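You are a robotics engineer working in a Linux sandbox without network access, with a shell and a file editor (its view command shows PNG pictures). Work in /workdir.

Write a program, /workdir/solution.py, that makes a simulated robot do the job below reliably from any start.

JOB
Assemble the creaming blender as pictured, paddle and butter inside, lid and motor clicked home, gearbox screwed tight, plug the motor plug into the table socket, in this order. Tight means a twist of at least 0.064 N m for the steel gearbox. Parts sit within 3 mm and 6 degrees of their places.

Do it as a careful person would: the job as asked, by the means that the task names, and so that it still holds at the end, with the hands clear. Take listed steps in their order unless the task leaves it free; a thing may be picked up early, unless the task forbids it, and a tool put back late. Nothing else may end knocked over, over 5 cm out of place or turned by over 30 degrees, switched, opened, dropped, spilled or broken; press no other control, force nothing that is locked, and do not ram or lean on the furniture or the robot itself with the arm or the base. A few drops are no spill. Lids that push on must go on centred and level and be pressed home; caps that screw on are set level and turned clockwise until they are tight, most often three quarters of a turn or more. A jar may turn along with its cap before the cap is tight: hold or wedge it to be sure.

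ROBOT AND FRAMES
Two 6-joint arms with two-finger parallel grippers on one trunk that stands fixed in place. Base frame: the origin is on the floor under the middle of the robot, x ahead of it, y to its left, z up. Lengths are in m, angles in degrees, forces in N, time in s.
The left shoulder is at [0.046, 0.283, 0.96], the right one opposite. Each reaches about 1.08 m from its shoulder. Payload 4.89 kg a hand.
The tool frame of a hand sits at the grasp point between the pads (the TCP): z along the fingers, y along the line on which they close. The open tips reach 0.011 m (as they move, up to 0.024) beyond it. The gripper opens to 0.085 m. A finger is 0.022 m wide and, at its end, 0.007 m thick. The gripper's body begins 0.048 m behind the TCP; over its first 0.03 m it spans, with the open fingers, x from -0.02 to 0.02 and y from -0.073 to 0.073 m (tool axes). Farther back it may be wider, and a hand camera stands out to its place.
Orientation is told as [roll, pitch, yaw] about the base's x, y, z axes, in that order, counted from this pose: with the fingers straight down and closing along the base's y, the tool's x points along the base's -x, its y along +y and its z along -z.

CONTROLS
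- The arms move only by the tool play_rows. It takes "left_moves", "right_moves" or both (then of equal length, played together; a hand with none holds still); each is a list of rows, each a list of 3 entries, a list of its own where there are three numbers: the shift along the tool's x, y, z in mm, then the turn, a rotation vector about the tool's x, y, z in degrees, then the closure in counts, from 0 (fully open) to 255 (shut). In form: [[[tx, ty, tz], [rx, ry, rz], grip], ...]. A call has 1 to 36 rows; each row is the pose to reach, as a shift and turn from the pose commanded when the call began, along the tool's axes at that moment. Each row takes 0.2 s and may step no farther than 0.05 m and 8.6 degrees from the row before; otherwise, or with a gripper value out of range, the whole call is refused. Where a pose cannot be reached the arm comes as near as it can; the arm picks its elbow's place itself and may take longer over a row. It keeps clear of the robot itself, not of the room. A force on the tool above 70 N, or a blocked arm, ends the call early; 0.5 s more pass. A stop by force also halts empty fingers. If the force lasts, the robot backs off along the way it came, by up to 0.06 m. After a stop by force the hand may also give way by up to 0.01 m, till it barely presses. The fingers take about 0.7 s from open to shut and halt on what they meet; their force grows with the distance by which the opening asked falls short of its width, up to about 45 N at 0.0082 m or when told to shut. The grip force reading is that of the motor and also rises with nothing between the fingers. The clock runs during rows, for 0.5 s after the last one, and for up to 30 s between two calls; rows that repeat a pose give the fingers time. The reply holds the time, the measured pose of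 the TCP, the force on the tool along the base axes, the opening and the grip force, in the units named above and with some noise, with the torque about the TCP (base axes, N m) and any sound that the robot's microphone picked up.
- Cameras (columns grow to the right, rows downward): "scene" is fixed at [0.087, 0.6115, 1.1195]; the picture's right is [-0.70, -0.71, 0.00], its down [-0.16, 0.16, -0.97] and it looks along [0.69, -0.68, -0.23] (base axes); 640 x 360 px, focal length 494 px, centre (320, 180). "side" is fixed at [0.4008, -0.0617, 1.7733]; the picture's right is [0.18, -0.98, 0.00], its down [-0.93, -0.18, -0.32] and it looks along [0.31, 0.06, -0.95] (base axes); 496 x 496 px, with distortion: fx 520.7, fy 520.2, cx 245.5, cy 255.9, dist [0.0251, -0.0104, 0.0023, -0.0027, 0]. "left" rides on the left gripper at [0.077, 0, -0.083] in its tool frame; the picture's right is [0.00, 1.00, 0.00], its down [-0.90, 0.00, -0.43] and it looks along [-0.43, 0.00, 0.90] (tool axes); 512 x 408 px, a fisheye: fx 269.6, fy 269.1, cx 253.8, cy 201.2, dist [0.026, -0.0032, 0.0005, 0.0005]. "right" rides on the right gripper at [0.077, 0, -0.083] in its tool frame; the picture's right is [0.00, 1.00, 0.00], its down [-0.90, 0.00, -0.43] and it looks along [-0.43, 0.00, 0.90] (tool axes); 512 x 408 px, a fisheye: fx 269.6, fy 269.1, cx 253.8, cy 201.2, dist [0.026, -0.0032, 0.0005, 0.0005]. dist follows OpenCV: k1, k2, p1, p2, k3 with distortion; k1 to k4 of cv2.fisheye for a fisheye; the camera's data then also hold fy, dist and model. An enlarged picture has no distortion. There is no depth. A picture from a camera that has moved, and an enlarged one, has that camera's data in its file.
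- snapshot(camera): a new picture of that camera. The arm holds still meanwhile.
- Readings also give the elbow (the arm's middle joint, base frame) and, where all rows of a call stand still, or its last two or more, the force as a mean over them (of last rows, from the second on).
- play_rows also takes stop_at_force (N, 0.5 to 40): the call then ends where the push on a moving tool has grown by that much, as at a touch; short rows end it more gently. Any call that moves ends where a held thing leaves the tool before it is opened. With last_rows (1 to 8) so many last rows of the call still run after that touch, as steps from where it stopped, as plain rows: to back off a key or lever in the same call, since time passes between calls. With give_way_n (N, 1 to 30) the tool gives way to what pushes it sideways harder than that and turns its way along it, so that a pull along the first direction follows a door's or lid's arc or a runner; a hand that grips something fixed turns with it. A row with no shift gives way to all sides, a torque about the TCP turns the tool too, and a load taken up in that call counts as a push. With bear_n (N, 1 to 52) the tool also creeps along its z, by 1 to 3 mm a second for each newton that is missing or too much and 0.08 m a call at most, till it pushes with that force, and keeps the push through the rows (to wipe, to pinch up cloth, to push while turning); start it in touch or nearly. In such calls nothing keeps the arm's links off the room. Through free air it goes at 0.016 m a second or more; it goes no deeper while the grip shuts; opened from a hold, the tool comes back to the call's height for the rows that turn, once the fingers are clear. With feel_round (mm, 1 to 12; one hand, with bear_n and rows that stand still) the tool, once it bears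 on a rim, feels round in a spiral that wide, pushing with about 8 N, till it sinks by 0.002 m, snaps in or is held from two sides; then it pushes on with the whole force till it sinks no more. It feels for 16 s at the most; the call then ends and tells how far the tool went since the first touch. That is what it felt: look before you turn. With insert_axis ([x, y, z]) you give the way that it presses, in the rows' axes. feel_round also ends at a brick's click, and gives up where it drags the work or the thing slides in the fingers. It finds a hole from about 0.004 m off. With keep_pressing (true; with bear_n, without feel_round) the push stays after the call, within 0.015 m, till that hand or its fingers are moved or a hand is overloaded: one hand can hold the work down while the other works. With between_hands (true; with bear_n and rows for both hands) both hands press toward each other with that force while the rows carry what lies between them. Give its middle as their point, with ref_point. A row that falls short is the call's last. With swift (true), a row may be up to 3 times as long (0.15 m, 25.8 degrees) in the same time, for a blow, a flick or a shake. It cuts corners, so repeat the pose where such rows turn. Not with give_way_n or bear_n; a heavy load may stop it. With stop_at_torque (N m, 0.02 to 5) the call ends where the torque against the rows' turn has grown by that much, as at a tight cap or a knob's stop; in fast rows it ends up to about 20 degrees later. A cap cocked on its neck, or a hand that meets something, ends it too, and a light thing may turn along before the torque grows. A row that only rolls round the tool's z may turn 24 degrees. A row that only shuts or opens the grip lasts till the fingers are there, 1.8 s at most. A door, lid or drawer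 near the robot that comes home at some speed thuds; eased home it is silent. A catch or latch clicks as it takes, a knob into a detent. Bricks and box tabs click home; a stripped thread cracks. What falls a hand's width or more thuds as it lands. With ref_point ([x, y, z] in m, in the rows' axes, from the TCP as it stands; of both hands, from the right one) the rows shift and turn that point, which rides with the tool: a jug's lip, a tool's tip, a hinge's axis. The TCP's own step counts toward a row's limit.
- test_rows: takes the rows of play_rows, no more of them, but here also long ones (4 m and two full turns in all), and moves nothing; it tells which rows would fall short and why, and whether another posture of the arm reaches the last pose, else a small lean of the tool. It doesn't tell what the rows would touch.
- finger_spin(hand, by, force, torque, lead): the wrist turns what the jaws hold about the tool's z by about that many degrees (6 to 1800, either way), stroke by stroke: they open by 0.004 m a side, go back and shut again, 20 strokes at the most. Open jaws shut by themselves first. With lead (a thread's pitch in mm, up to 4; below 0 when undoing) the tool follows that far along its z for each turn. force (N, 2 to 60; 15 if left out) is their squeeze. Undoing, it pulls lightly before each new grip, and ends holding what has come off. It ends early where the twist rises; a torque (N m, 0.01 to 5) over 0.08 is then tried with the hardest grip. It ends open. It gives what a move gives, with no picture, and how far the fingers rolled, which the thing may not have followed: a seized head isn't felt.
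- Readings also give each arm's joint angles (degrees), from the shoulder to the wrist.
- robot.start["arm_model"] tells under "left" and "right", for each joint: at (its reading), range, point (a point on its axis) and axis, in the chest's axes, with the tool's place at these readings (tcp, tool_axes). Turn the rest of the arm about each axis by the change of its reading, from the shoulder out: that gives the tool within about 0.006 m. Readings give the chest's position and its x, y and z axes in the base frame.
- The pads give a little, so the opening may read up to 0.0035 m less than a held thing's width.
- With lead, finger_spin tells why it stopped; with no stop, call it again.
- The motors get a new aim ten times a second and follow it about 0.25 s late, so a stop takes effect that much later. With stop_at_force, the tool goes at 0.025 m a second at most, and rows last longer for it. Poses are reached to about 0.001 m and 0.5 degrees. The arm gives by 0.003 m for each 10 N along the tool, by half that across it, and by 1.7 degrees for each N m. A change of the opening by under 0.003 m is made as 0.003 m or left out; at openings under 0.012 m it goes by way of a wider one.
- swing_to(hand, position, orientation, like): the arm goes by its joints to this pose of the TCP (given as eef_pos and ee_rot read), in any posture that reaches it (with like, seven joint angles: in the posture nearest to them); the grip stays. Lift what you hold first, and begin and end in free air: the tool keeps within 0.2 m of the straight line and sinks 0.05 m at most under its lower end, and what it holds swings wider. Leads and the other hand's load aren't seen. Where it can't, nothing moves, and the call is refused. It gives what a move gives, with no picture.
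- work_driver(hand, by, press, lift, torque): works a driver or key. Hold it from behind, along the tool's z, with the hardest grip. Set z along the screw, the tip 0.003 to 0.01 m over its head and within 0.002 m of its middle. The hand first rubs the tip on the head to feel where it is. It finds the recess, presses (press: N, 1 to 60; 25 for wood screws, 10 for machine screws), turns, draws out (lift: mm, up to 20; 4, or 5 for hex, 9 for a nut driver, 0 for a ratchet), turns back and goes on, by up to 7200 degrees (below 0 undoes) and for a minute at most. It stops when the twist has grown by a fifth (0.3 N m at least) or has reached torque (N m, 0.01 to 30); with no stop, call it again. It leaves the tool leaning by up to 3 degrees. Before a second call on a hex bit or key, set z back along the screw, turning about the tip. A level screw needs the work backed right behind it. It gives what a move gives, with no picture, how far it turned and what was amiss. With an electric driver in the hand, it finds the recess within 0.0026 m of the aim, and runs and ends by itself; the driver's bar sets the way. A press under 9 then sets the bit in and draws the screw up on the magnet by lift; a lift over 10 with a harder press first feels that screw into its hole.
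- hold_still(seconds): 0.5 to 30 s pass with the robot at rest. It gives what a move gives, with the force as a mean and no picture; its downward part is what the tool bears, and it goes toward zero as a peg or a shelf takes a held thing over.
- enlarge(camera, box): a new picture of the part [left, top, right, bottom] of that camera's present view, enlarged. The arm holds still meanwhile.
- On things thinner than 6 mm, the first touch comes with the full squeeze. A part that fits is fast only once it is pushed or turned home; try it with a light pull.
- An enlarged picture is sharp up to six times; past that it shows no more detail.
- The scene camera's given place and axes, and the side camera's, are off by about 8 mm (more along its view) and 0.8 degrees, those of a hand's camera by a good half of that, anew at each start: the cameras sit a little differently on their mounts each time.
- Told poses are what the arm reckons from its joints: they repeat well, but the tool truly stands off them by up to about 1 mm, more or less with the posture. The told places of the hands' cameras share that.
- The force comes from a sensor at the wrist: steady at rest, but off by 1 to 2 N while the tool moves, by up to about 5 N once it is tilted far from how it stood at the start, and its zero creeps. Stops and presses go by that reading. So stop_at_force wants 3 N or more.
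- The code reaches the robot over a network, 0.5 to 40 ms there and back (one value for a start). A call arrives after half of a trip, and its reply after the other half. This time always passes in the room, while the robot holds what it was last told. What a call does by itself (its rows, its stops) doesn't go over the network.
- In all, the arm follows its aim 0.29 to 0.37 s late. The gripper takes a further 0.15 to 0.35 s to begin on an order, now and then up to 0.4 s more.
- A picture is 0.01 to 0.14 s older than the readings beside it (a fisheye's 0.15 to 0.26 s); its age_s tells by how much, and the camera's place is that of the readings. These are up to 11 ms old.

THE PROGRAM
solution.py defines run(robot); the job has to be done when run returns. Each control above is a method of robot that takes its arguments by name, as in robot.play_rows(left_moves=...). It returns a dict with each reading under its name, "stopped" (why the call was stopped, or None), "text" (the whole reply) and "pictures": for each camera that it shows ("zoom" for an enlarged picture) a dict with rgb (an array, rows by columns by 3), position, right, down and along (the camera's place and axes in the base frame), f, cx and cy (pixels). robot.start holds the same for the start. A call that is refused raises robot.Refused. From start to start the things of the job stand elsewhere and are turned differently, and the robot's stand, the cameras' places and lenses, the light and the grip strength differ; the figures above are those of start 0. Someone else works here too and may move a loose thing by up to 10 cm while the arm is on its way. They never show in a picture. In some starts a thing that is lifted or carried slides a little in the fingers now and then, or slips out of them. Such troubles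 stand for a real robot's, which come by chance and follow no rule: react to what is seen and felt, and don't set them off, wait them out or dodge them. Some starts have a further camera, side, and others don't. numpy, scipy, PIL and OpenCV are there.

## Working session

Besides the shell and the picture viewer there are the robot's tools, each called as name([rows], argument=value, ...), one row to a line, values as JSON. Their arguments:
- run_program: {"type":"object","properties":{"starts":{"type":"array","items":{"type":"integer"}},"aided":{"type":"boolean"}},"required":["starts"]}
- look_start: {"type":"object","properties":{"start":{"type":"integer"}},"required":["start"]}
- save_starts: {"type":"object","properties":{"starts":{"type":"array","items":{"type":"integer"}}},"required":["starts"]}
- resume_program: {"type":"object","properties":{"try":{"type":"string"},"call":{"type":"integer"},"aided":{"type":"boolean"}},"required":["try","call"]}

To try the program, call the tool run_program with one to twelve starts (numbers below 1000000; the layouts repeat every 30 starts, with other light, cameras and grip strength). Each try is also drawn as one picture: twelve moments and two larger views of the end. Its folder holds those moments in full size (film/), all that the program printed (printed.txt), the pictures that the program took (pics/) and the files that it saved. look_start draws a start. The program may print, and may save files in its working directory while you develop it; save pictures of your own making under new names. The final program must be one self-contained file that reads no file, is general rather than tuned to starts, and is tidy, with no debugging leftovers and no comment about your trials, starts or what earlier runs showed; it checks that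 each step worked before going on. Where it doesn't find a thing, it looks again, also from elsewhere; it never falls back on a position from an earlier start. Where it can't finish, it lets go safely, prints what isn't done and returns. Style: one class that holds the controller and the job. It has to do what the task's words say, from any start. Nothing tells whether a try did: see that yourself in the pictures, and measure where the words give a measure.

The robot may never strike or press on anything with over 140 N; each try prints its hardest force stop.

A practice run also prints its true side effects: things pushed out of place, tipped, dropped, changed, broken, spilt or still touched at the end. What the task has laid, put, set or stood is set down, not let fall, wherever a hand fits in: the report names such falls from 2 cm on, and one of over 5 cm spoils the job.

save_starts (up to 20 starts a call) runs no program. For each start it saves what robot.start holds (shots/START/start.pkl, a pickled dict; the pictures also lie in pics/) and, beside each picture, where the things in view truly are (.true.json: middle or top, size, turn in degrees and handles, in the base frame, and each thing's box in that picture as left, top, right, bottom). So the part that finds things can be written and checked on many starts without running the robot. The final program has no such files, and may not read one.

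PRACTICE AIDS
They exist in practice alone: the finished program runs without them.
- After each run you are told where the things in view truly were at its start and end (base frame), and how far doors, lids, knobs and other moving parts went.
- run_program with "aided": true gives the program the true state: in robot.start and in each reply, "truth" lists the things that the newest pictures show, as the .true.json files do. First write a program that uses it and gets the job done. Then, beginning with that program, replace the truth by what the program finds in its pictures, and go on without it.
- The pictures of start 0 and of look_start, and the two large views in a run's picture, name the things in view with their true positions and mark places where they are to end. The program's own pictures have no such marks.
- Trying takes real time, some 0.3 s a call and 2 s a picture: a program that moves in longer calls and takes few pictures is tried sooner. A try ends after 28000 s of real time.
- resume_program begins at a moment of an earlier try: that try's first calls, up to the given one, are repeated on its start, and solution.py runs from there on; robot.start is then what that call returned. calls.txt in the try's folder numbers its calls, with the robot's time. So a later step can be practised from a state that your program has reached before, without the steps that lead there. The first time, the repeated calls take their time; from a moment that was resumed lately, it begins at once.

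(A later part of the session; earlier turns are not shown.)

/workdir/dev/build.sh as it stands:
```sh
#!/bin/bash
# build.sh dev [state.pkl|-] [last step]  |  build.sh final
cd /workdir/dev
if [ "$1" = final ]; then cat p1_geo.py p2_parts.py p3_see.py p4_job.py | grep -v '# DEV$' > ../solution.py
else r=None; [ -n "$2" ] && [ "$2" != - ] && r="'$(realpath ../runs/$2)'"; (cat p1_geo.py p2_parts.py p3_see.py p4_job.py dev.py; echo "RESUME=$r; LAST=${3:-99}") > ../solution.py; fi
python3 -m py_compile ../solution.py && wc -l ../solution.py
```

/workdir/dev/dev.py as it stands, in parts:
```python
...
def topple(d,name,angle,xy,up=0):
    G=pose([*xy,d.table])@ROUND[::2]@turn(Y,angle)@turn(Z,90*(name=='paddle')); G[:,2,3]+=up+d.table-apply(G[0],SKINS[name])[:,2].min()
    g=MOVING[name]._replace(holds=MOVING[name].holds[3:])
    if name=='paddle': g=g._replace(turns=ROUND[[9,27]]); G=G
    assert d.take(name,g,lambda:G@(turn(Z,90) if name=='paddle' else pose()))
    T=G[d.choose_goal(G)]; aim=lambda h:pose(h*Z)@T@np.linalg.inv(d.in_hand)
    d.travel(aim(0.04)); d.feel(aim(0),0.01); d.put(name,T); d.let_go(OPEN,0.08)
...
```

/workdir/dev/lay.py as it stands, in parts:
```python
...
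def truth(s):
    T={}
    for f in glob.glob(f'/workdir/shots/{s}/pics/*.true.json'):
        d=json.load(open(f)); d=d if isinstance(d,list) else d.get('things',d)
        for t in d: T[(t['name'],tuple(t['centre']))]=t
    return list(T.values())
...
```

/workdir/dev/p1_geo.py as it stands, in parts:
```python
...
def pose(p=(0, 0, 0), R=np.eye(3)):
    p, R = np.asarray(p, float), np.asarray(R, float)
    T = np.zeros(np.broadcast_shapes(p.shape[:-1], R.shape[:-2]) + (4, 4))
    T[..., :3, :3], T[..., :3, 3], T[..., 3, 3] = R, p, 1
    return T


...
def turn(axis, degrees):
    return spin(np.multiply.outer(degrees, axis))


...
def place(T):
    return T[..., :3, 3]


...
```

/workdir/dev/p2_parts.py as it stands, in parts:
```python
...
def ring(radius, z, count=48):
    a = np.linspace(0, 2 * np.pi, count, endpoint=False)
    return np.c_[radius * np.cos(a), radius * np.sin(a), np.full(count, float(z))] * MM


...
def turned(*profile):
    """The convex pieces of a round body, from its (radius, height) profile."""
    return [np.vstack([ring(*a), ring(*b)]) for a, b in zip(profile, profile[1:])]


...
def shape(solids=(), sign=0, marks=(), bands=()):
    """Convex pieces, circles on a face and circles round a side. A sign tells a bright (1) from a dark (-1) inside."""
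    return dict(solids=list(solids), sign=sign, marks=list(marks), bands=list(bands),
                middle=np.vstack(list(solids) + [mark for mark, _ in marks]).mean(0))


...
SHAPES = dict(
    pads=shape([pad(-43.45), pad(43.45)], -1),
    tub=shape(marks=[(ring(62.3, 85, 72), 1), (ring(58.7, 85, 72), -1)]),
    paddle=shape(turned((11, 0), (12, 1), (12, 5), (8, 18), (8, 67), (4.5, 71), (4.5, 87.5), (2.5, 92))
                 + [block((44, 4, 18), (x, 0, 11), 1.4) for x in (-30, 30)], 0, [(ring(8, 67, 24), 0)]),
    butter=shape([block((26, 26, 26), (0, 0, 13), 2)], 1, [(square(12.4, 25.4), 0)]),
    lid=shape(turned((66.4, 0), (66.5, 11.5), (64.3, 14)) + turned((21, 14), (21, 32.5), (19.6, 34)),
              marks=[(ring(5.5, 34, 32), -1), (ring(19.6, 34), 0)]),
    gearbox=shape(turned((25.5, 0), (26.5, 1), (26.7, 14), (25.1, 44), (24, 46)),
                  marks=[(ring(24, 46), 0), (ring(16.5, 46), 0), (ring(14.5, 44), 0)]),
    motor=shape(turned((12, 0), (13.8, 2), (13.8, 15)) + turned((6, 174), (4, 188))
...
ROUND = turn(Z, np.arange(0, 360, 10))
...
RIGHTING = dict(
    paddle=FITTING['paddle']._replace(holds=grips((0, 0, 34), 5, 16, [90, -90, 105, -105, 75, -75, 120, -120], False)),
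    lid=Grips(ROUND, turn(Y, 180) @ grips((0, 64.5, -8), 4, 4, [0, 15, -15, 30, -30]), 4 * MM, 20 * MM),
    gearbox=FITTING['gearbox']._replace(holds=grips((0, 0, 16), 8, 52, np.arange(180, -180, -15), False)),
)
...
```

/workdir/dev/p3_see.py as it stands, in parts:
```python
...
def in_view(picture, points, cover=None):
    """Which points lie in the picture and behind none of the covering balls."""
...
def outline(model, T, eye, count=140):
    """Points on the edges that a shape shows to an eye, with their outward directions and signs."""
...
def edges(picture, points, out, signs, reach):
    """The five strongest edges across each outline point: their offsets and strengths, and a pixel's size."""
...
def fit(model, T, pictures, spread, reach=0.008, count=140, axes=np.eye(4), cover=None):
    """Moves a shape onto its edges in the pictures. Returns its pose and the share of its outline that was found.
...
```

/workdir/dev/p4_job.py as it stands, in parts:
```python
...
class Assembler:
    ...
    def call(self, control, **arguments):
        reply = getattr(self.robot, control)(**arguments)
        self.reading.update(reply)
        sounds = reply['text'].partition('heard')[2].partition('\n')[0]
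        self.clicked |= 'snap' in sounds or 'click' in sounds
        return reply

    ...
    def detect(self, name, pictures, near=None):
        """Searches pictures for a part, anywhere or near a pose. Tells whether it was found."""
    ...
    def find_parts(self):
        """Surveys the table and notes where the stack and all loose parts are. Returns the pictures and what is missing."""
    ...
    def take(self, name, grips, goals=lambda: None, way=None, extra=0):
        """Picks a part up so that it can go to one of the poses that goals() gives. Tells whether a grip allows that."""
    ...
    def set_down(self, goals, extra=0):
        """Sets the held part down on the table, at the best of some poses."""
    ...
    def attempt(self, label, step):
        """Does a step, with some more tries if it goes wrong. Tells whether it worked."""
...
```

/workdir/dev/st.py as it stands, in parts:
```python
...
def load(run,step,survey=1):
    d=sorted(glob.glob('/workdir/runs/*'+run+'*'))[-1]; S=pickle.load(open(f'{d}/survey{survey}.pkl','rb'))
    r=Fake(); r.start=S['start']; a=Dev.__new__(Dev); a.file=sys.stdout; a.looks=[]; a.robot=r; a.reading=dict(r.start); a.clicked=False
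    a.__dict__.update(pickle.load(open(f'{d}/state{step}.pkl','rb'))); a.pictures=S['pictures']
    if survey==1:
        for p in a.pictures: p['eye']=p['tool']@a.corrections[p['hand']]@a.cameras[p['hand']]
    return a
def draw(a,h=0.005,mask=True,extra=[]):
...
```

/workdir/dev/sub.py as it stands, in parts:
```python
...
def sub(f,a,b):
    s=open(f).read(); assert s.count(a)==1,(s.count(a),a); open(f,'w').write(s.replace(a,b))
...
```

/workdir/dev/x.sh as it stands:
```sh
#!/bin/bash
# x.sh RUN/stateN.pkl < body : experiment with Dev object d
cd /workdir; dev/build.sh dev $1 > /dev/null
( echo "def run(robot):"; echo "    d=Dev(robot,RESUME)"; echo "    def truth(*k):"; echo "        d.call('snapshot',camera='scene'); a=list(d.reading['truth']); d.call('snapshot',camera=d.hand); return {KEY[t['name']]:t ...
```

```bash
cd /workdir; cat dev/st.py; cat dev/sub.py; python3 - <<'E'
exec(open('/workdir/dev/sub.py').read())
sub(p2,"marks=[(ring(5.5, 34, 32), -1), (ring(19.6, 34), 0)]),","marks=[(ring(5.5, 34, 32), -1), (ring(19.6, 34), 0), (ring(62.6, 0)[::-1], -1), (ring(12.3, 10, 24)[::-1], 0)]),")
E
dev/build.sh dev; python3 - <<'E'
exec(open('/workdir/dev/st.py').read())
a=load('019_start82',5,1)
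E
```

```text
# st.py: helpers to load a saved state offline
import sys,glob; exec(open('/workdir/solution.py').read())
class Fake:
    Refused=ValueError
def load(run,step,survey=1):
    d=sorted(glob.glob('/workdir/runs/*'+run+'*'))[-1]; S=pickle.load(open(f'{d}/survey{survey}.pkl','rb'))
    r=Fake(); r.start=S['start']; a=Dev.__new__(Dev); a.file=sys.stdout; a.looks=[]; a.robot=r; a.reading=dict(r.start); a.clicked=False
    a.__dict__.update(pickle.load(open(f'{d}/state{step}.pkl','rb'))); a.pictures=S['pictures']
    if survey==1:
        for p in a.pictures: p['eye']=p['tool']@a.corrections[p['hand']]@a.cameras[p['hand']]
    return a
def draw(a,h=0.005,mask=True,extra=[]):
    t=level(a.pictures,a.table+h); im=np.clip(np.nan_to_num(np.exp(t))*120,0,255).astype(np.uint8)[...,::-1].copy()
    if mask: im[a.bare]=(im[a.bare]*0.6+[0,60,0]).astype(np.uint8)
    im=cv2.resize(im,None,fx=2,fy=2)
    for P,c in [(a.walls,(0,0,255))]+[(apply(T,SKINS[kind(n)])[::9],(255,0,0)) for n,T in a.at.items() if mask]+[(e,(255,0,255)) for e in extra]:
        if len(P):
            i,j=cells(P); im[2*i,2*j]=c
    return np.ascontiguousarray(im[::-1,::-1])
p1,p2,p3,p4=['/workdir/dev/'+f for f in('p1_geo.py','p2_parts.py','p3_see.py','p4_job.py')]
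def sub(f,a,b):
    s=open(f).read(); assert s.count(a)==1,(s.count(a),a); open(f,'w').write(s.replace(a,b))
def method(name,new,f=p4):
    """replace a whole method (or add text instead of it)"""
    import re
    s=open(f).read(); ind='    ' if f==p4 else ''
    m=re.search(r'^%sdef %s\(.*?(?=^%s(def |# ----)|^\S|\Z)'%(ind,name,ind),s,re.S|re.M) if ind else re.search(r'^def %s\(.*?\n\n\n|^def %s\(.*\Z'%(name,name),s,re.S|re.M)
    assert m,name
    open(f,'w').write(s[:m.start()]+(new.strip('\n')+('\n\n' if ind else '\n\n\n') if new.strip() else '')+s[m.end():])
1584 ../solution.py
```

```bash
cd /workdir; python3 - <<'E'
exec(open('/workdir/dev/st.py').read())
a=load('019_start82',5,1)
old=a.at.pop('lid')
a.detect('lid',a.pictures); print(a.at['lid'])
for z in (0.772,0.774):
    T=pose([0.849,0.275,z])@turn(Y,180)
    T2,q=fit(SHAPES['lid'],T,a.pictures,(4,4,1.5,0,0,0),count=60); print(place(T2),q)
im=draw(a,0.034,False); cv2.imwrite('/tmp/a.png',im)
print(a.table)
E
```

```text
#111 153s detect lid 12 [0.44 0.2  0.19 0.18] 1 180
[[-1.     -0.     -0.      0.8485]
 [-0.      1.     -0.      0.275 ]
 [ 0.     -0.     -1.      0.7723]
 [ 0.      0.      0.      1.    ]]
[0.8487 0.2751 0.7718] 0.44413619412288824
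[0.8485 0.275  0.7726] 0.43730524884440203
0.7392926390989835
```

View /tmp/a.png

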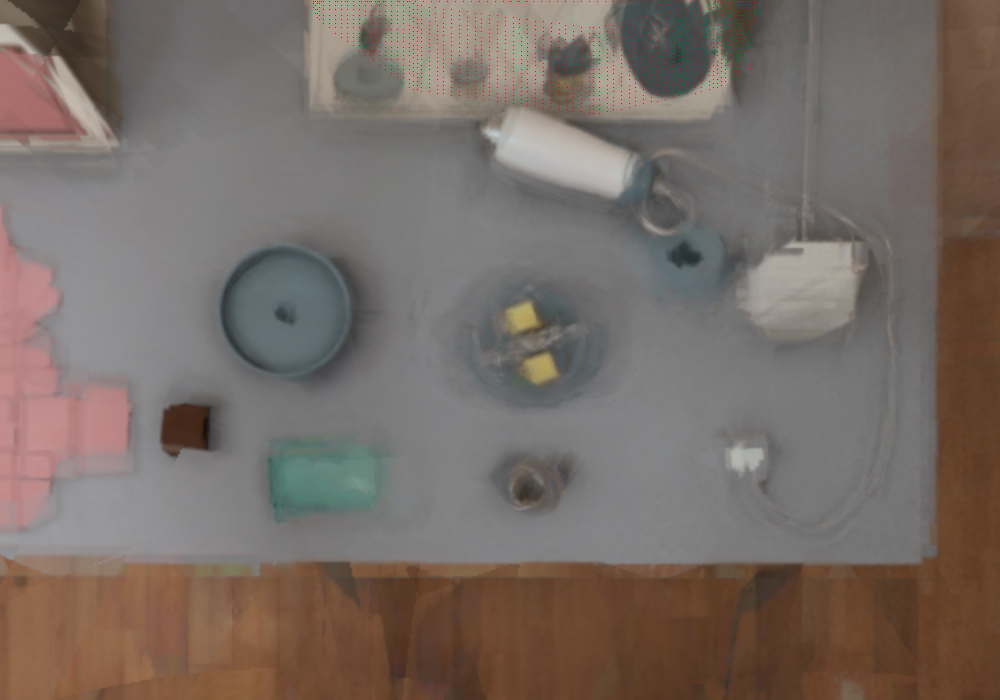

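```bash
cd /workdir; dev/build.sh dev 019_start82/state5.pkl 5; cat dev/lg.sh
```

```text
1584 ../solution.py
#!/bin/bash
# lg.sh RUN [from-step] [to-step]
f=$(ls -d /workdir/runs/*$1* | tail -1)/log.txt
awk -v a=${2:-1} -v b=${3:-99} '/=== step/{s=$5} s>=a && s<=b' $f | sed -E "s/reply \[.stopped in row ([0-9]+) \((left|right) hand\): the force on the tool changed[^]]*\]/touchstop \1/; s/; the commanded pose[^]]*//; s/RuntimeError//; s/ +/ /g; s/\[ /[/g; s/-0\. /0 /g; s/array//; s/ [0-9]+s / /" | uniq | cut -c1-170
```

resume_program(try="019_start82", call=111, aided=true)

```text
start 82: the program ran to its end; ended at 277 s after 30 calls; force stops 0; side effects: none; picture: runs/020_start82/film.png
truly, at the start (base frame, m): round creaming tub middle [0.816, 0.028, 0.782], turned -87.0 degrees; creaming paddle middle [0.806, 0.231, 0.786], turned -53.0 degrees; butter cube middle [0.674, 0.262, 0.757], turned -82.0 degrees; butter cube middle [0.677, 0.208, 0.757], turned -91.0 degrees; creaming tub lid middle [0.949, 0.223, 0.757], turned -73.0 degrees; steel gearbox middle [0.671, 0.031, 0.763], turned -107.0 degrees; blender motor middle [1.003, -0.017, 0.766], turned 169.0 degrees; motor plug middle [0.711, -0.188, 0.749], turned -86.0 degrees; table socket middle [0.846, -0.245, 0.784], turned -90.0 degrees; butter plate middle [0.675, 0.235, 0.744], turned -87.0 degrees; brownie middle [0.73, 0.38, 0.752], turned -96.0 degrees
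truly, at the end (base frame, m): round creaming tub middle [0.817, 0.026, 0.782], turned -87.0 degrees; creaming paddle middle [0.817, 0.026, 0.792], turned -69.0 degrees; butter cube middle [0.791, 0.017, 0.759], turned -160.0 degrees; butter cube middle [0.843, 0.036, 0.759], turned -69.0 degrees; creaming tub lid middle [0.817, 0.026, 0.832], turned -136.0 degrees; steel gearbox middle [0.671, 0.031, 0.763], turned -107.0 degrees; blender motor middle [1.003, -0.017, 0.766], turned 169.0 degrees; motor plug middle [0.711, -0.188, 0.749], turned -86.0 degrees; table socket middle [0.846, -0.245, 0.784], turned -90.0 degrees; pink cake box right front ear middle [0.661, 0.551, 0.741], turned to -0.0 degrees (shut 90.0, open 0.0); brownie middle [0.73, 0.38, 0.752], turned -96.0 degrees; pink cake box right inner wall middle [0.733, 0.474, 0.741], turned to 0.0 degrees (shut 90.0, open 0.0); butter plate middle [0.675, 0.235, 0.744], turned -87.0 degrees; pink cake box right wall top middle [0.733, 0.505, 0.741], turned to -0.0 degrees (shut 90.0, open 0.0); pink cake box right outer wall middle [0.733, 0.537, 0.741], turned to -0.0 degrees (shut 90.0, open 0.0)
truly, parts that move: pink cake box right inner wall turns from 90 (shut) to 0 (open) degrees: 0 at the start, 0 to 0 on the way, 0 at the end; pink cake box right wall top turns from 90 (shut) to 0 (open) degrees: -0 at the start, -0 to -0 on the way, -0 at the end; pink cake box right lid wing turns from 90 (shut) to 0 (open) degrees: 0 at the start, 0 to 0 on the way, 0 at the end; pink cake box right back ear turns from 90 (shut) to 0 (open) degrees: 0 at the start, 0 to 0 on the way, 0 at the end; pink cake box right outer wall turns from 90 (shut) to 0 (open) degrees: -0 at the start, -0 to -0 on the way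, -0 at the end; pink cake box right front ear turns from 90 (shut) to 0 (open) degrees: -0 at the start, -0 to -0 on the way, -0 at the end
Not done: set the gearbox on; screw the gearbox tight; click the motor in; plug the motor in
```

```bash
cd /workdir; dev/lg.sh 020_start82 5
```

```text
#111 === step 5 click the lid on
#111 grip lid inf None
#111 grip lid 0.06 ('left', ([-4., 49., 72., 122., 90., 16.]), 0)
#113 measure lid q 0.45 moved [4.2 1.9 0.4] [0 0 0.] ERR [1.3 -0.1 -1.7] tilt 180.0/180
#116 grasp lid 0.0048 34.1
#117 lifted [-0.2, 0.3, -0.9] [0.0, -0.02, 0.0] [0 0 -1.]
#117 hand over 4.603515717181594 0.050636812116872806 [[0.81 0.57 -0.13]
 [0.63 0.06 0.88]] [-0.74 -0.55 -0.38]
#119 held lid q 0.51 moved [-1.1 1.2 1. ] [-0.9 -1.2 0 ] ERR [-0.2 -2.4 -1.1] tilt 113.4/113
#123 grasp lid 0.042 36.6
#128 measure tub q 0.68 moved [0 0.2 0.1] [0. 0 -0.] ERR [-0.3 -0.2 -0.3] tilt 0.0/0
#130 held lid q 0.68 moved [-2.2 -0.5 2.4] [0.6 0.8 0.4] ERR [-0.5 -0.2 -0.8] tilt 1.1/1
#132 held lid q 0.68 moved [0. 0.3 0.3] [0. 0. 0.] ERR [-0.1 0.2 -1.2] tilt 0.1/0
#135 touchstop 17 [1.9, -1.0, 1.3]
#135 touch lid 0.8
#136 reply ['heard: snap'] [-3.3, -1.4, 25.6]
#136 press 26 -1.0 True
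#140 measure lid q 0.72 moved [0.1 0.1 -0.8] [0. 0. -0.] ERR [-0.2 -0.1 -1.6] tilt 0.0/0
#141 end
```

View /workdir/runs/020_start82/film.png

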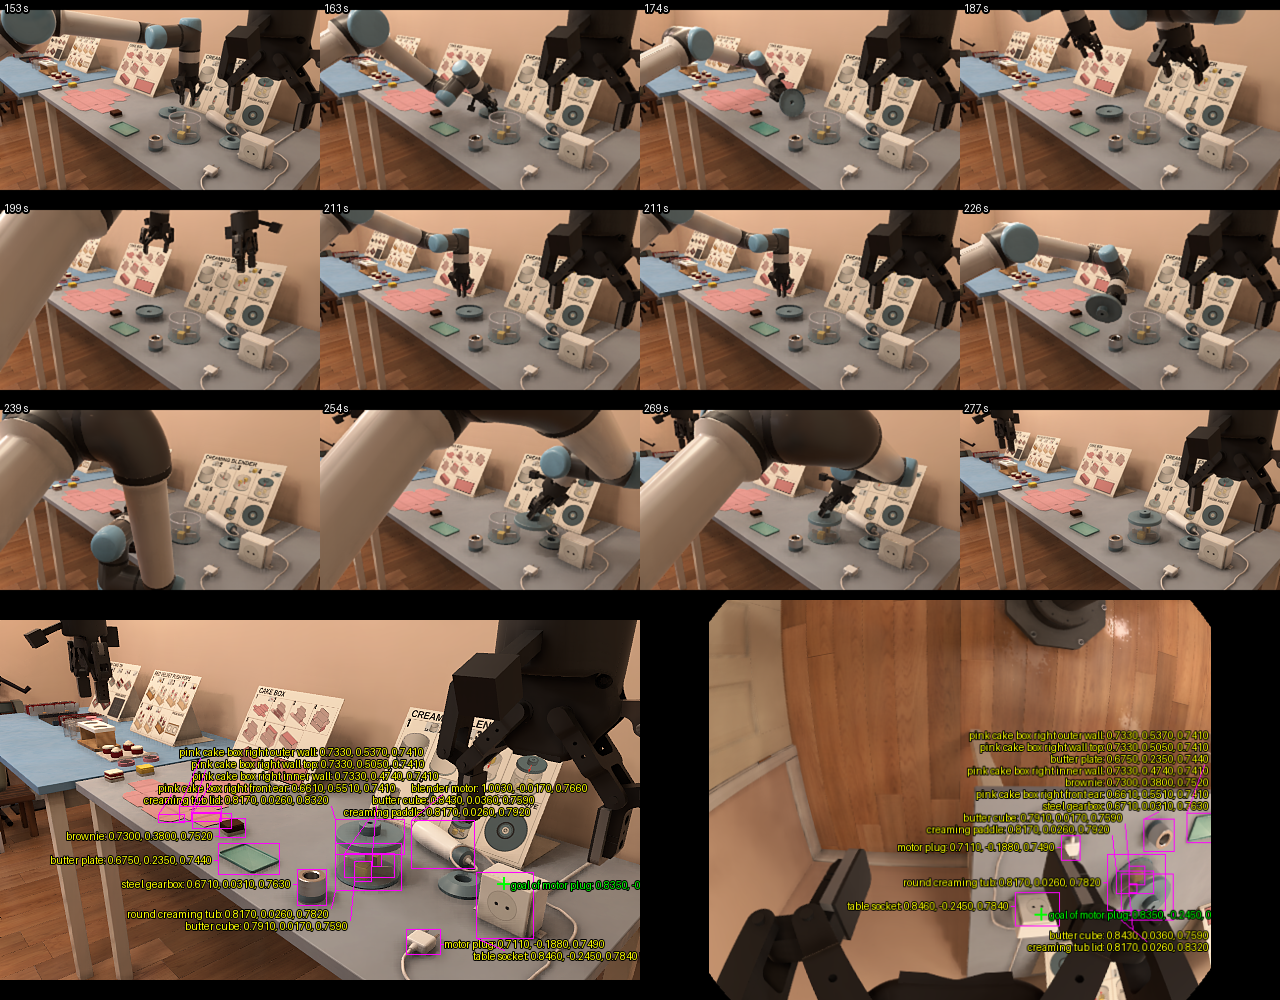

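```bash
cd /workdir; ls runs/020_start82/film; cp runs/020_start82/film/$(ls runs/020_start82/film | sed -n 9p) /tmp/a.png; sed -n 112,200p runs/020_start82/calls.txt | cut -c1-150
```

```text
00_153s.png
01_163s.png
02_174s.png
03_187s.png
04_199s.png
05_211s.png
06_211s.png
07_226s.png
08_239s.png
09_254s.png
10_269s.png
11_277s.png
112 210.6 s play_rows
113 210.6 s enlarge
114 211.9 s play_rows
115 214.9 s play_rows
116 216.6 s play_rows
117 218.4 s play_rows
118 225.9 s play_rows
119 225.9 s enlarge
120 227.8 s play_rows
121 232.3 s play_rows
122 237.1 s play_rows
123 238.9 s play_rows
124 240.5 s play_rows
125 242.0 s play_rows
126 245.8 s play_rows
127 253.9 s play_rows
128 253.9 s enlarge
129 256.2 s play_rows
130 256.2 s enlarge
131 257.6 s play_rows
132 257.6 s enlarge
133 258.9 s play_rows
134 260.3 s play_rows
135 264.2 s play_rows
136 266.9 s play_rows
137 269.3 s play_rows
138 270.9 s play_rows
139 272.4 s play_rows
140 272.4 s enlarge
141 276.5 s play_rows
```

View /tmp/a.png

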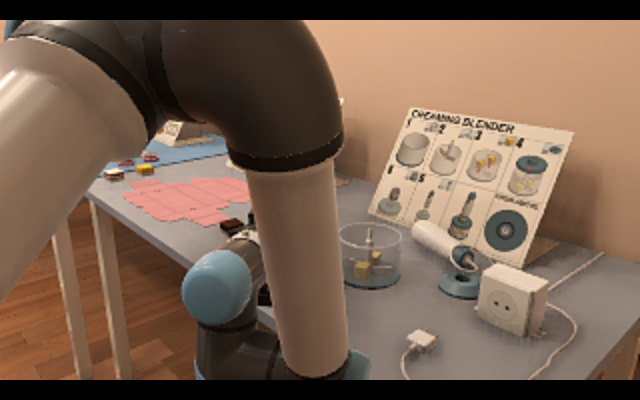

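```bash
cd /workdir; dev/x.sh 018_start82/state6.pkl <<'E'
topple(d,'gearbox',80,(0.80,0.22))
d.call('hold_still',seconds=3); print(truth('gearbox'), d.calls)
d.find_parts(); print(d.at['gearbox'])
d.attempt('set',d.set_gearbox)
d.attempt('tighten',d.tighten_gearbox)
E
```

```text
(no output)
```

resume_program(try="018_start82", call=96, aided=true)

```text
start 82: the program ran to its end; ended at 321 s after 60 calls; force stops 0; side effects: none; picture: runs/021_start82/film.png
truly, at the start (base frame, m): round creaming tub middle [0.816, 0.028, 0.782], turned -87.0 degrees; creaming paddle middle [0.806, 0.231, 0.786], turned -53.0 degrees; butter cube middle [0.674, 0.262, 0.757], turned -82.0 degrees; butter cube middle [0.677, 0.208, 0.757], turned -91.0 degrees; creaming tub lid middle [0.949, 0.223, 0.757], turned -73.0 degrees; steel gearbox middle [0.671, 0.031, 0.763], turned -107.0 degrees; blender motor middle [1.003, -0.017, 0.766], turned 169.0 degrees; motor plug middle [0.711, -0.188, 0.749], turned -86.0 degrees; table socket middle [0.846, -0.245, 0.784], turned -90.0 degrees; butter plate middle [0.675, 0.235, 0.744], turned -87.0 degrees; brownie middle [0.73, 0.38, 0.752], turned -96.0 degrees
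truly, at the end (base frame, m): round creaming tub middle [0.817, 0.025, 0.782], turned -87.0 degrees; creaming paddle middle [0.818, 0.025, 0.792], turned -69.0 degrees; butter cube middle [0.791, 0.016, 0.759], turned -160.0 degrees; butter cube middle [0.843, 0.035, 0.759], turned -69.0 degrees; creaming tub lid middle [0.817, 0.025, 0.832], turned -82.0 degrees; steel gearbox middle [0.817, 0.025, 0.852], turned 163.0 degrees; blender motor middle [1.003, -0.017, 0.766], turned 169.0 degrees; motor plug middle [0.711, -0.188, 0.749], turned -86.0 degrees; table socket middle [0.846, -0.245, 0.784], turned -90.0 degrees; motor holder middle [0.91, -0.13, 0.75], turned -90.0 degrees; butter plate middle [0.675, 0.235, 0.744], turned -87.0 degrees; motor cord middle [0.851, -0.235, 0.751]; creaming blender leaflet middle [1.159, 0.04, 0.873], turned -90.0 degrees; brownie middle [0.73, 0.38, 0.752], turned -96.0 degrees
truly, parts that move: pink cake box right inner wall turns from 90 (shut) to 0 (open) degrees: 0 at the start, 0 to 0 on the way, 0 at the end; pink cake box right lid wing turns from 90 (shut) to 0 (open) degrees: 0 at the start, 0 to 0 on the way, 0 at the end; pink cake box right wall top turns from 90 (shut) to 0 (open) degrees: -0 at the start, -0 to -0 on the way, -0 at the end; pink cake box right back ear turns from 90 (shut) to 0 (open) degrees: 0 at the start, 0 to 0 on the way, 0 at the end; pink cake box right outer wall turns from 90 (shut) to 0 (open) degrees: -0 at the start, -0 to -0 on the way, -0 at the end; pink cake box right front ear turns from 90 (shut) to 0 (open) degrees: -0 at the start, -0 to -0 on the way, -0 at the end
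{'gearbox': {'name': 'steel gearbox', 'centre': [0.82, 0.243, 0.766], 'size': [0.053, 0.053, 0.046], 'yaw': -9.0, 'tilt': 93, 'foot_top_z': [0.728, 0.805]}} 110
[[-0.0055 -0.9945  0.1042  0.8184]
 [-0.0521  0.1043  0.9932  0.2188]
 [-0.9986  0.     -0.0523  0.7665]
 [ 0.      0.      0.      1.    ]]
```

```bash
cd /workdir; dev/lg.sh 021_start82 0
```

```text
#96 grip gearbox 0.4 ('left', ([22., 43., 99., 162., 91., 2.]), 20)
#98 measure gearbox q 0.68 moved [0.5 -0.3 -0.5] [0 0. 0.] ERR [1.2 -0.3 -0.4] tilt 0.0/0
#101 grasp gearbox 0.0528 36.8
#102 lifted [-0.1, 0.1, -1.5] [0.02, -0.06, 0.0] [0. 0 1.]
#129 survey 12
#129 detect lid 4 [0.43 0.15 0.15 0.14] 0 0
#129 detect socket 4 [0.43 0.13 0.08 0.05] 0 0
#129 detect holder 5 [0.41 0.19 0.17 0.17] 0 0
#129 detect gearbox 40 [0.39 0.36 0.34 0.32] 39 93
#129 detect motor 3 [0.62 0.23 0.13] 1 92
#129 detect plug 2 [0.67 0.5 ] 0 0
#129 === step 6 set
#129 grip gearbox 2.73 ('left', ([-13., 61., 65., 94., 33., 53.]), 63)
#131 measure gearbox q 0.61 moved [-0.4 1.1 0.4] [0 0. -0.7] ERR [0.4 -0.2 -0.4] tilt 93.0/93
#134 grasp gearbox 0.0524 36.4
#135 lifted [0.6, 3.3, -1.7] [-0.18, 0.0, -0.09] [0.11 0.99 -0.05]
#137 measure lid q 0.65 moved [0.7 0.7 -0.4] [0 0. -0.] ERR [0.6 0.1 -1.2] tilt 0.0/0
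#139 held gearbox q 0.53 moved [1. 0 0.5] [0.2 0.7 -0.1] ERR [-0.5 -0.3 -0.3] tilt 0.9/1
#139 measure lid q 0.63 moved [0.2 -0.1 0.5] [0. 0. -0.] ERR [0.8 0 -0.8] tilt 0.0/0
#142 touchstop 16 [1.1, -1.3, 0.8]
#142 touch gearbox 3.7
#146 measure gearbox q 0.65 moved [-0.4 -1.1 0.7] [0 0. 0.] ERR [0.3 -0.1 -0.1] tilt 0.0/0
#146 === step 7 tighten
#148 measure gearbox q 0.84 moved [0.3 -0.2 0.1] [0 0. -0.] ERR [0.6 -0.3 0.1] tilt 0.0/0
#151 grasp gearbox 0.0517 37.1
#152 roll None [-0.06, -0.05, 0.04] [0.0003 -0.0006 -0.0026] -150.20000000000002
#153 reply ['stopped in row 6 (left hand): the torque grew by the amount asked] [1.3, 0.2, 0.3]
#153 roll stopped in row 6 (left hand): the torque grew by the amount asked] [0.0001 -0.0006 -0.0029] 188.79999999999998
#154 roll [-0.08, -0.01, 0.15] 0.02
```

```bash
cd /workdir; dev/build.sh dev; python3 dev/lk.py 021 131,139,146,148; python3 - <<'E'
exec(open('/workdir/dev/st.py').read())
a=load('021_start82',6,1)
im=draw(a,0.026,False); b=cv2.imread('/tmp/a.png'); 
L=pickle.load(open('/workdir/runs/021_start82/looks.pkl','rb'))
pic=[l for l in L if l['call']==131][0]['pic']['rgb'][...,::-1]
cv2.imwrite('/tmp/a.png',np.vstack([b,np.hstack([im[:700,:900],cv2.resize(pic,(700,700))])]))
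E
```

```text
1584 ../solution.py
```

View /tmp/a.png

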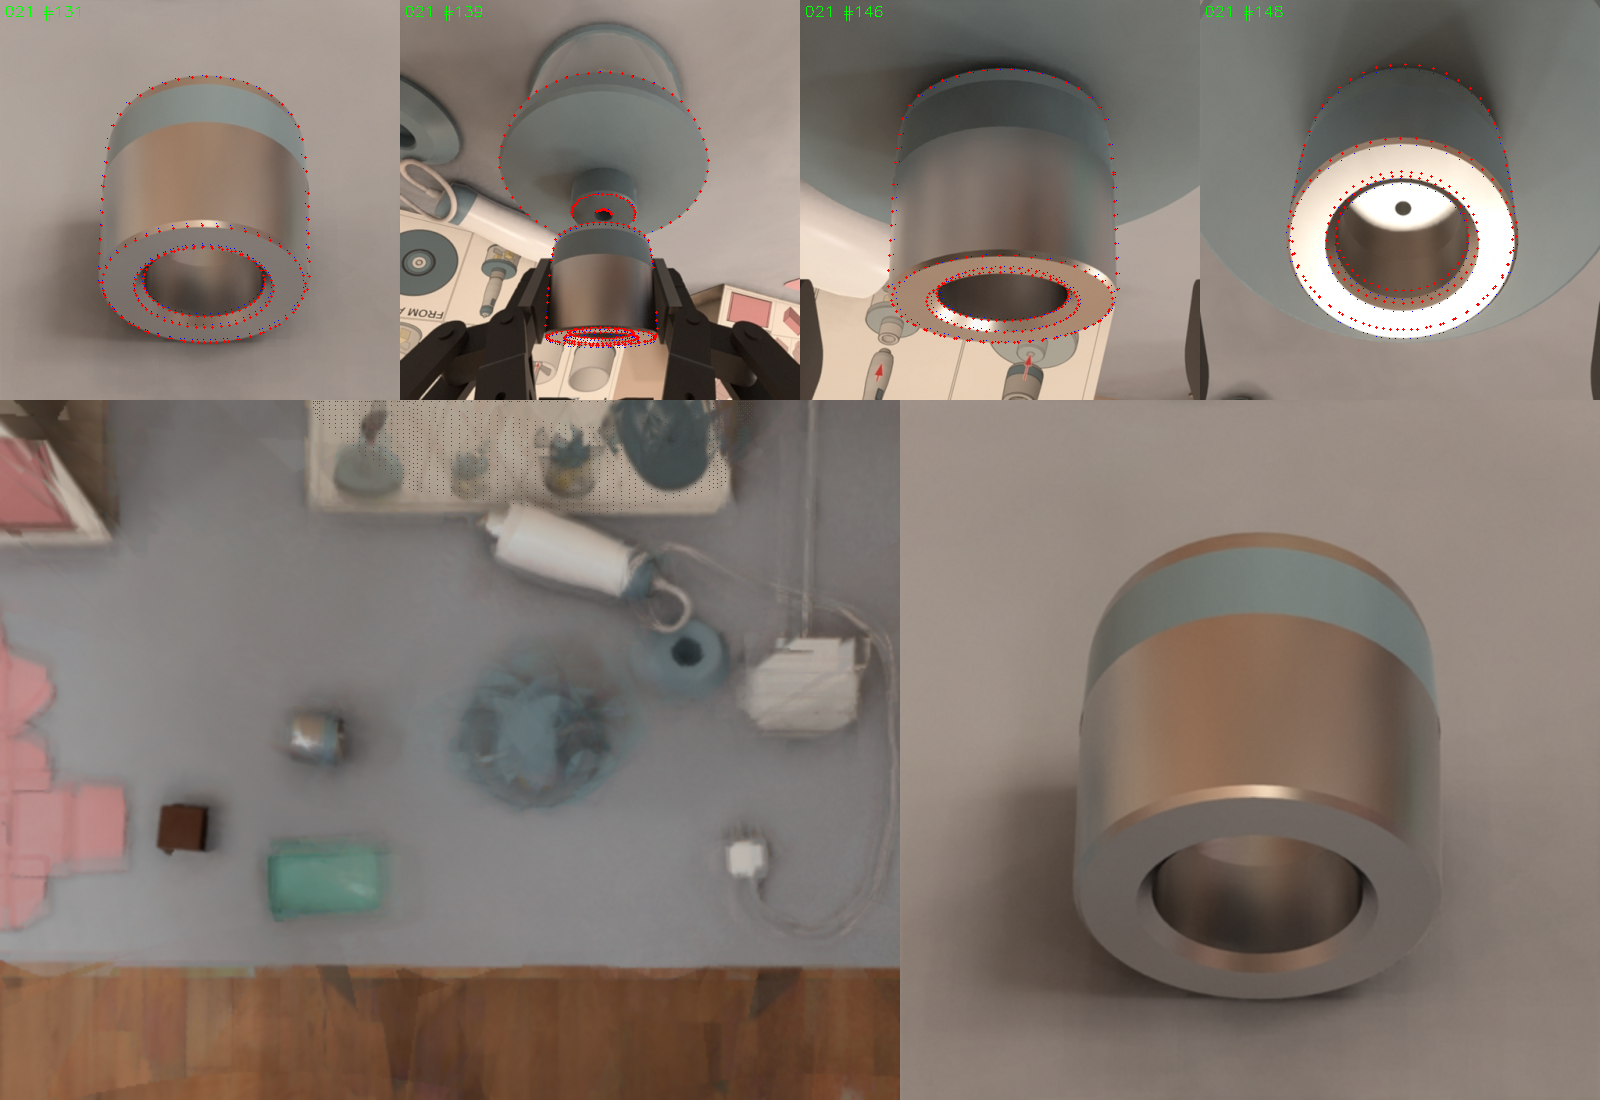

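```bash
cd /workdir; python3 - <<'E'
exec(open('/workdir/dev/sub.py').read())
sub(p2,"marks=[(ring(24, 46), 0), (ring(16.5, 46), 0), (ring(14.5, 44), 0)]),","marks=[(ring(24, 46), 0), (ring(16.5, 46), 0), (ring(14.5, 44), 0)], bands=[ring(26.6, 14, 96)]),")
E
dev/x.sh 021_start82/state6.pkl <<'E'
G=pose([0.80,0.24,d.table+0.046])@ROUND[::2]@turn(Y,180)
assert d.take('gearbox',RIGHTING['gearbox'],lambda:G)
d.set_down(G)
print(truth('gearbox'), d.calls)
d.find_parts(); print(d.at['gearbox'])
d.attempt('set',d.set_gearbox)
E
```

```text
(no output)
```

resume_program(try="021_start82", call=129, aided=true)

```text
start 82: the program ran to its end; ended at 366 s after 60 calls; force stops 0; side effects: none; picture: runs/022_start82/film.png
truly, at the start (base frame, m): round creaming tub middle [0.816, 0.028, 0.782], turned -87.0 degrees; creaming paddle middle [0.806, 0.231, 0.786], turned -53.0 degrees; butter cube middle [0.674, 0.262, 0.757], turned -82.0 degrees; butter cube middle [0.677, 0.208, 0.757], turned -91.0 degrees; creaming tub lid middle [0.949, 0.223, 0.757], turned -73.0 degrees; steel gearbox middle [0.671, 0.031, 0.763], turned -107.0 degrees; blender motor middle [1.003, -0.017, 0.766], turned 169.0 degrees; motor plug middle [0.711, -0.188, 0.749], turned -86.0 degrees; table socket middle [0.846, -0.245, 0.784], turned -90.0 degrees; butter plate middle [0.675, 0.235, 0.744], turned -87.0 degrees; brownie middle [0.73, 0.38, 0.752], turned -96.0 degrees
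truly, at the end (base frame, m): round creaming tub middle [0.816, 0.026, 0.782], turned -88.0 degrees; creaming paddle middle [0.817, 0.026, 0.792], turned -70.0 degrees; butter cube middle [0.79, 0.017, 0.759], turned -160.0 degrees; butter cube middle [0.842, 0.036, 0.759], turned -70.0 degrees; creaming tub lid middle [0.816, 0.026, 0.832], turned -83.0 degrees; steel gearbox middle [0.816, 0.026, 0.855], turned 138.0 degrees; blender motor middle [1.003, -0.017, 0.766], turned 169.0 degrees; motor plug middle [0.711, -0.188, 0.749], turned -86.0 degrees; table socket middle [0.846, -0.245, 0.784], turned -90.0 degrees; motor holder middle [0.91, -0.13, 0.75], turned -90.0 degrees; motor cord middle [0.851, -0.235, 0.751]; butter plate middle [0.675, 0.235, 0.744], turned -87.0 degrees; creaming blender leaflet middle [1.159, 0.04, 0.873], turned -90.0 degrees; pink cake box right front ear middle [0.661, 0.551, 0.741], turned to -0.0 degrees (shut 90.0, open 0.0); brownie middle [0.73, 0.38, 0.752], turned -96.0 degrees; pink cake box right inner wall middle [0.733, 0.474, 0.741], turned to 0.0 degrees (shut 90.0, open 0.0)
truly, parts that move: pink cake box right inner wall turns from 90 (shut) to 0 (open) degrees: 0 at the start, 0 to 0 on the way, 0 at the end; pink cake box right wall top turns from 90 (shut) to 0 (open) degrees: -0 at the start, -0 to -0 on the way, -0 at the end; pink cake box right outer wall turns from 90 (shut) to 0 (open) degrees: -0 at the start, -0 to -0 on the way, -0 at the end; pink cake box right back ear turns from 90 (shut) to 0 (open) degrees: 0 at the start, 0 to 0 on the way, 0 at the end; pink cake box right lid wing turns from 90 (shut) to 0 (open) degrees: 0 at the start, 0 to 0 on the way, 0 at the end; pink cake box right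 front ear turns from 90 (shut) to 0 (open) degrees: -0 at the start, -0 to -0 on the way, -0 at the end
{'gearbox': {'name': 'steel gearbox', 'centre': [0.799, 0.24, 0.763], 'size': [0.053, 0.053, 0.046], 'yaw': 32.0, 'tilt': 180, 'foot_top_z': [0.74, 0.786]}} 144
[[-1.     -0.      0.      0.7993]
 [-0.      1.      0.      0.2394]
 [-0.      0.     -1.      0.7841]
 [ 0.      0.      0.      1.    ]]
```

```bash
cd /workdir; dev/lg.sh 022_start82 0
```

```text
#129 grip gearbox 2.11 ('left', ([17., 58., 73., 140., 135., -74.]), 46)
#131 measure gearbox q 0.44 moved [-0.1 0.2 0.1] [0. 0 -0.5] ERR [0.7 -1.2 -0.6] tilt 93.0/93
#134 grasp gearbox 0.0528 36.5
#135 lifted [0.3, -1.4, -2.0] [0.16, 0.0, 0.18] [0.11 0.99 -0.05]
#137 held gearbox q 0.68 moved [1. 0.3 0.9] [0. -0.1 0 ] ERR [0.1 0.3 -0.3] tilt 180.0/180
#140 touchstop 9 [1.2, -0.3, 0.9]
#163 survey 12
#163 detect lid 4 [0.43 0.15 0.15 0.14] 0 0
#163 detect socket 4 [0.42 0.09 0.05 0.03] 0 0
#163 detect holder 5 [0.41 0.21 0.2 0.17] 0 0
#163 detect gearbox 5 [0.54 0.36 0.33 0.29] 1 180
#163 detect motor 3 [0.61 0.24 0.23] 1 92
#163 detect plug 2 [0.67 0.49] 0 0
#163 === step 6 set
#163 grip gearbox inf None
#163 grip gearbox 0.06 ('left', ([4., 49., 74., 123., 90., 4.]), 0)
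#165 measure gearbox q 0.56 moved [0.4 0.7 2.1] [0 0. 0.] ERR [0.7 0. 0.2] tilt 180.0/180
#168 grasp gearbox 0.0528 36.4
#169 lifted [0.1, 0.4, -0.9] [-0.05, 0.01, 0.01] [0 -0.01 -1. ]
#169 hand over 5.933739536113904 0.03477778607061292 [[0.73 0.67 -0.12]
 [0.64 0.06 0.89]] [-0.71 -0.67 -0.23]
#171 held gearbox q 0.71 moved [1.3 1.8 -0.1] [0.6 -2.6 0.1] ERR [1.4 1.8 -0.8] tilt 102.6/104
#175 grasp gearbox 0.0532 36.7
#180 measure lid q 0.71 moved [-0.6 0.4 -0.2] [0. 0 -0.] ERR [-0.7 -0.1 -0.9] tilt 0.0/0
#182 held gearbox q 0.71 moved [-1.6 0 -1.9] [1.6 -0.6 0.6] ERR [-0.4 -0.2 0.1] tilt 1.7/2
#185 touchstop 15 [0.0, -1.0, 0.9]
#185 touch gearbox 4.2
#189 measure gearbox q 0.71 moved [-0.5 -0.3 0.6] [0 0 -0.] ERR [-0.2 -0.4 -0.4] tilt 0.0/0
```

```bash
cd /workdir; dev/build.sh dev; python3 dev/lk.py 022 131,137,165,171; python3 - <<'E'
exec(open('/workdir/dev/st.py').read())
a=load('021_start82',6,1)
a.at.pop('gearbox'); a.detect('gearbox',a.pictures)
b=cv2.imread('/tmp/a.png'); 
L=pickle.load(open('/workdir/runs/022_start82/looks.pkl','rb'))
pics=[cv2.resize([l for l in L if l['call']==c][0]['pic']['rgb'][...,::-1],(800,800)) for c in (165,131)]
cv2.imwrite('/tmp/a.png',np.vstack([b,np.hstack(pics)]))
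E
```

```text
1584 ../solution.py
#129 184s detect gearbox 86 [0.38 0.32 0.31 0.31] 22 93
```

View /tmp/a.png

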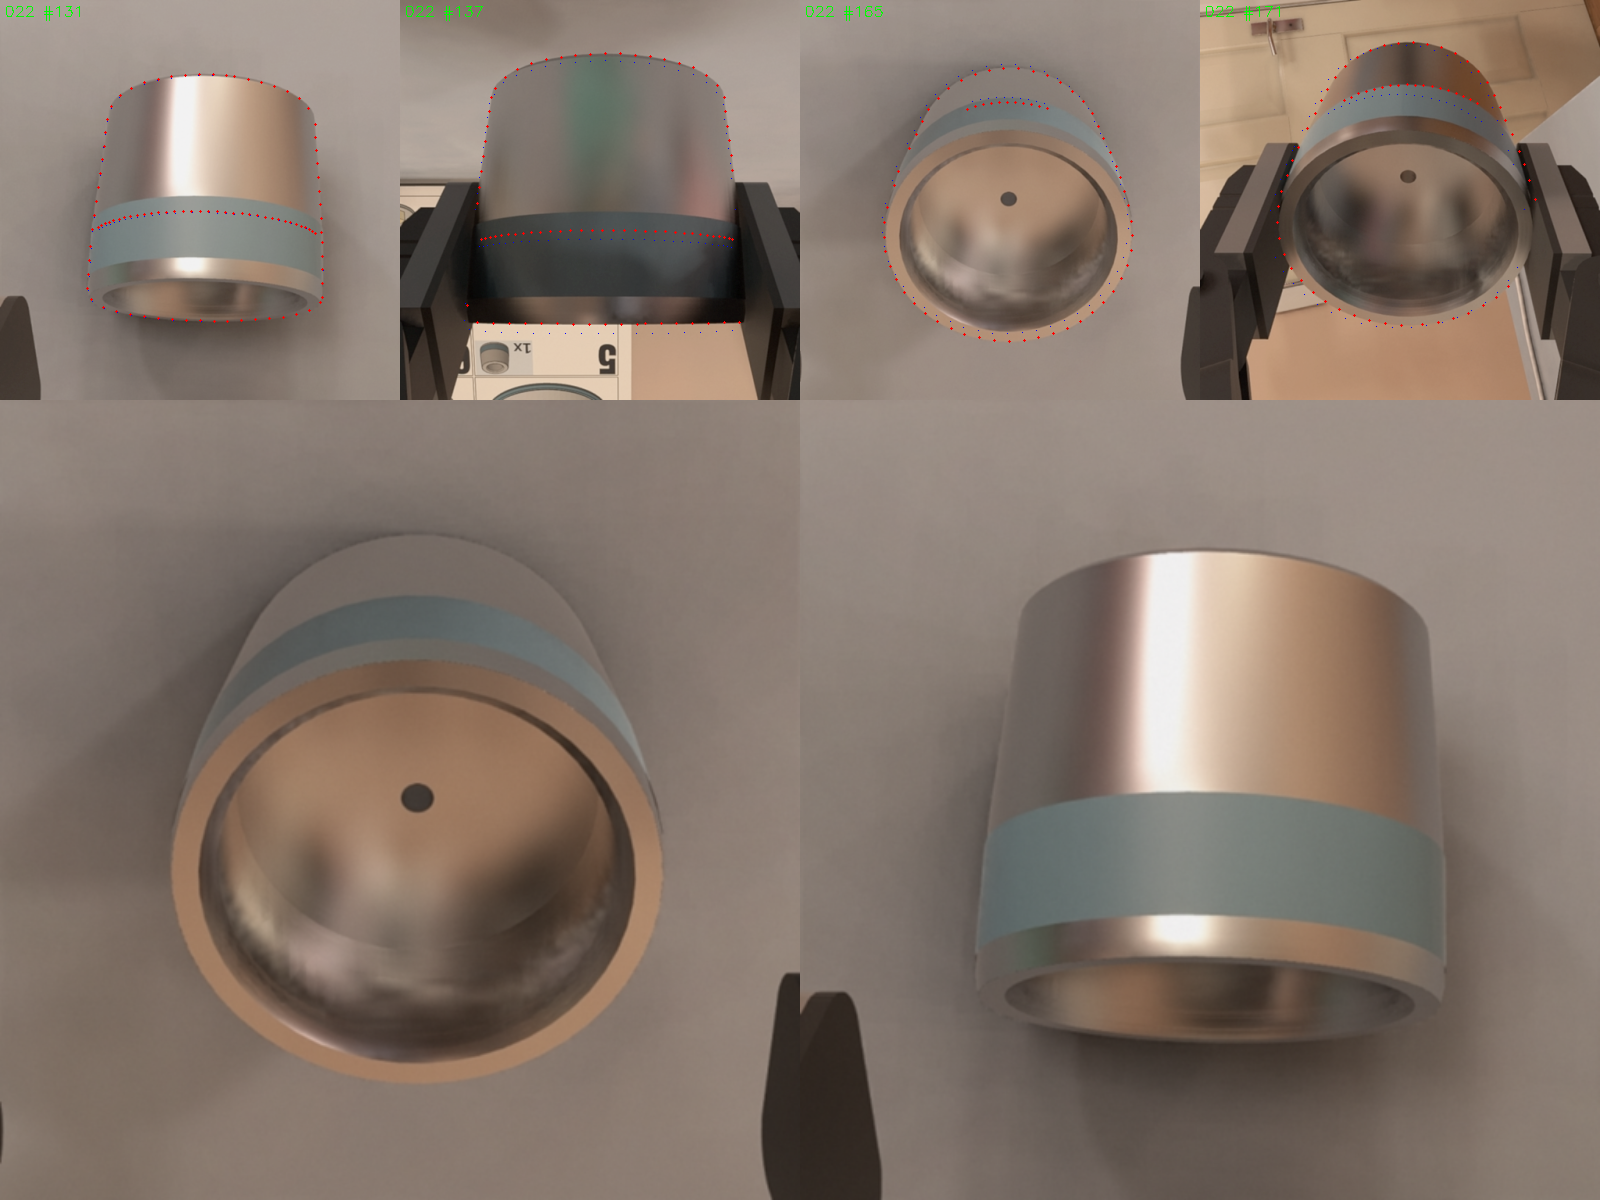

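```bash
cd /workdir; python3 - <<'E'
exec(open('/workdir/dev/st.py').read())
base=shape(turned((25.5, 0), (26.5, 1), (26.7, 14), (25.1, 44), (24, 46)),marks=[(ring(24, 46), 0), (ring(16.5, 46), 0), (ring(14.5, 44), 0)])
def score(m,T,l):
    p,o,s=outline(m,T,place(l['pic']['eye'])); k=in_view(l['pic'],p,l['cover'])
    if k.sum()<5: return 0
    off,w,size=edges(l['pic'],p[k],o[k],s[k],0.001); return (w*np.exp(-.5*(off/np.maximum(.8*size,.25e-3)[:,None])**2)).max(1).mean()
for run,calls in (('022',(131,137,165,171,182,189)),('021',(131,139,146))):
    L=pickle.load(open(glob.glob(f'/workdir/runs/{run}*')[0]+'/looks.pkl','rb'))
    for l in L:
        if l['call'] in calls and l['name']=='gearbox':
            T,q=fit(base,l['T'],[l['pic']],(2,2,2,1,1,1),0.004,cover=l['cover'])
            zs=np.arange(1,22,.25); sc=np.array([score(shape(marks=[(ring(1,-500),1)][:0]+[(ring(.1,0,3),0)],bands=[ring(26.6,z,96)]),T,l) for z in zs])
            pk=[(zs[i],round(sc[i],2)) for i in range(1,len(zs)-1) if sc[i]>sc[i-1] and sc[i]>=sc[i+1] and sc[i]>.25]
            rs=np.arange(19,28,.2); sc=np.array([score(shape(marks=[(ring(r,0)[::-1],0)]),T,l) for r in rs])
            pr=[(round(rs[i],1),round(sc[i],2)) for i in range(1,len(rs)-1) if sc[i]>sc[i-1] and sc[i]>=sc[i+1] and sc[i]>.2]
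            print(run,l['call'],round(q,2),np.array(pk).tolist(),np.array(pr).tolist())
E
```

```text
022 131 0.6 [[4.75, 0.77], [17.75, 0.79]] [[23.0, 0.25], [25.4, 0.41], [25.8, 0.4]]
022 137 0.89 [[4.0, 0.78], [17.0, 0.83]] []
022 165 0.64 [[4.25, 0.61], [17.0, 0.73]] [[21.0, 0.25], [23.0, 0.74], [25.8, 0.73]]
022 171 0.7 [[14.25, 0.77]] [[20.4, 0.37], [21.2, 0.35], [22.8, 0.44], [25.8, 0.39], [27.0, 0.3]]
022 182 0.73 [] []
022 189 0.73 [] []
021 131 0.66 [[4.0, 0.7], [17.0, 0.79]] []
021 139 0.53 [[4.25, 0.76], [17.0, 0.8]] []
021 146 0.68 [[4.25, 0.6], [17.0, 0.56]] []
```

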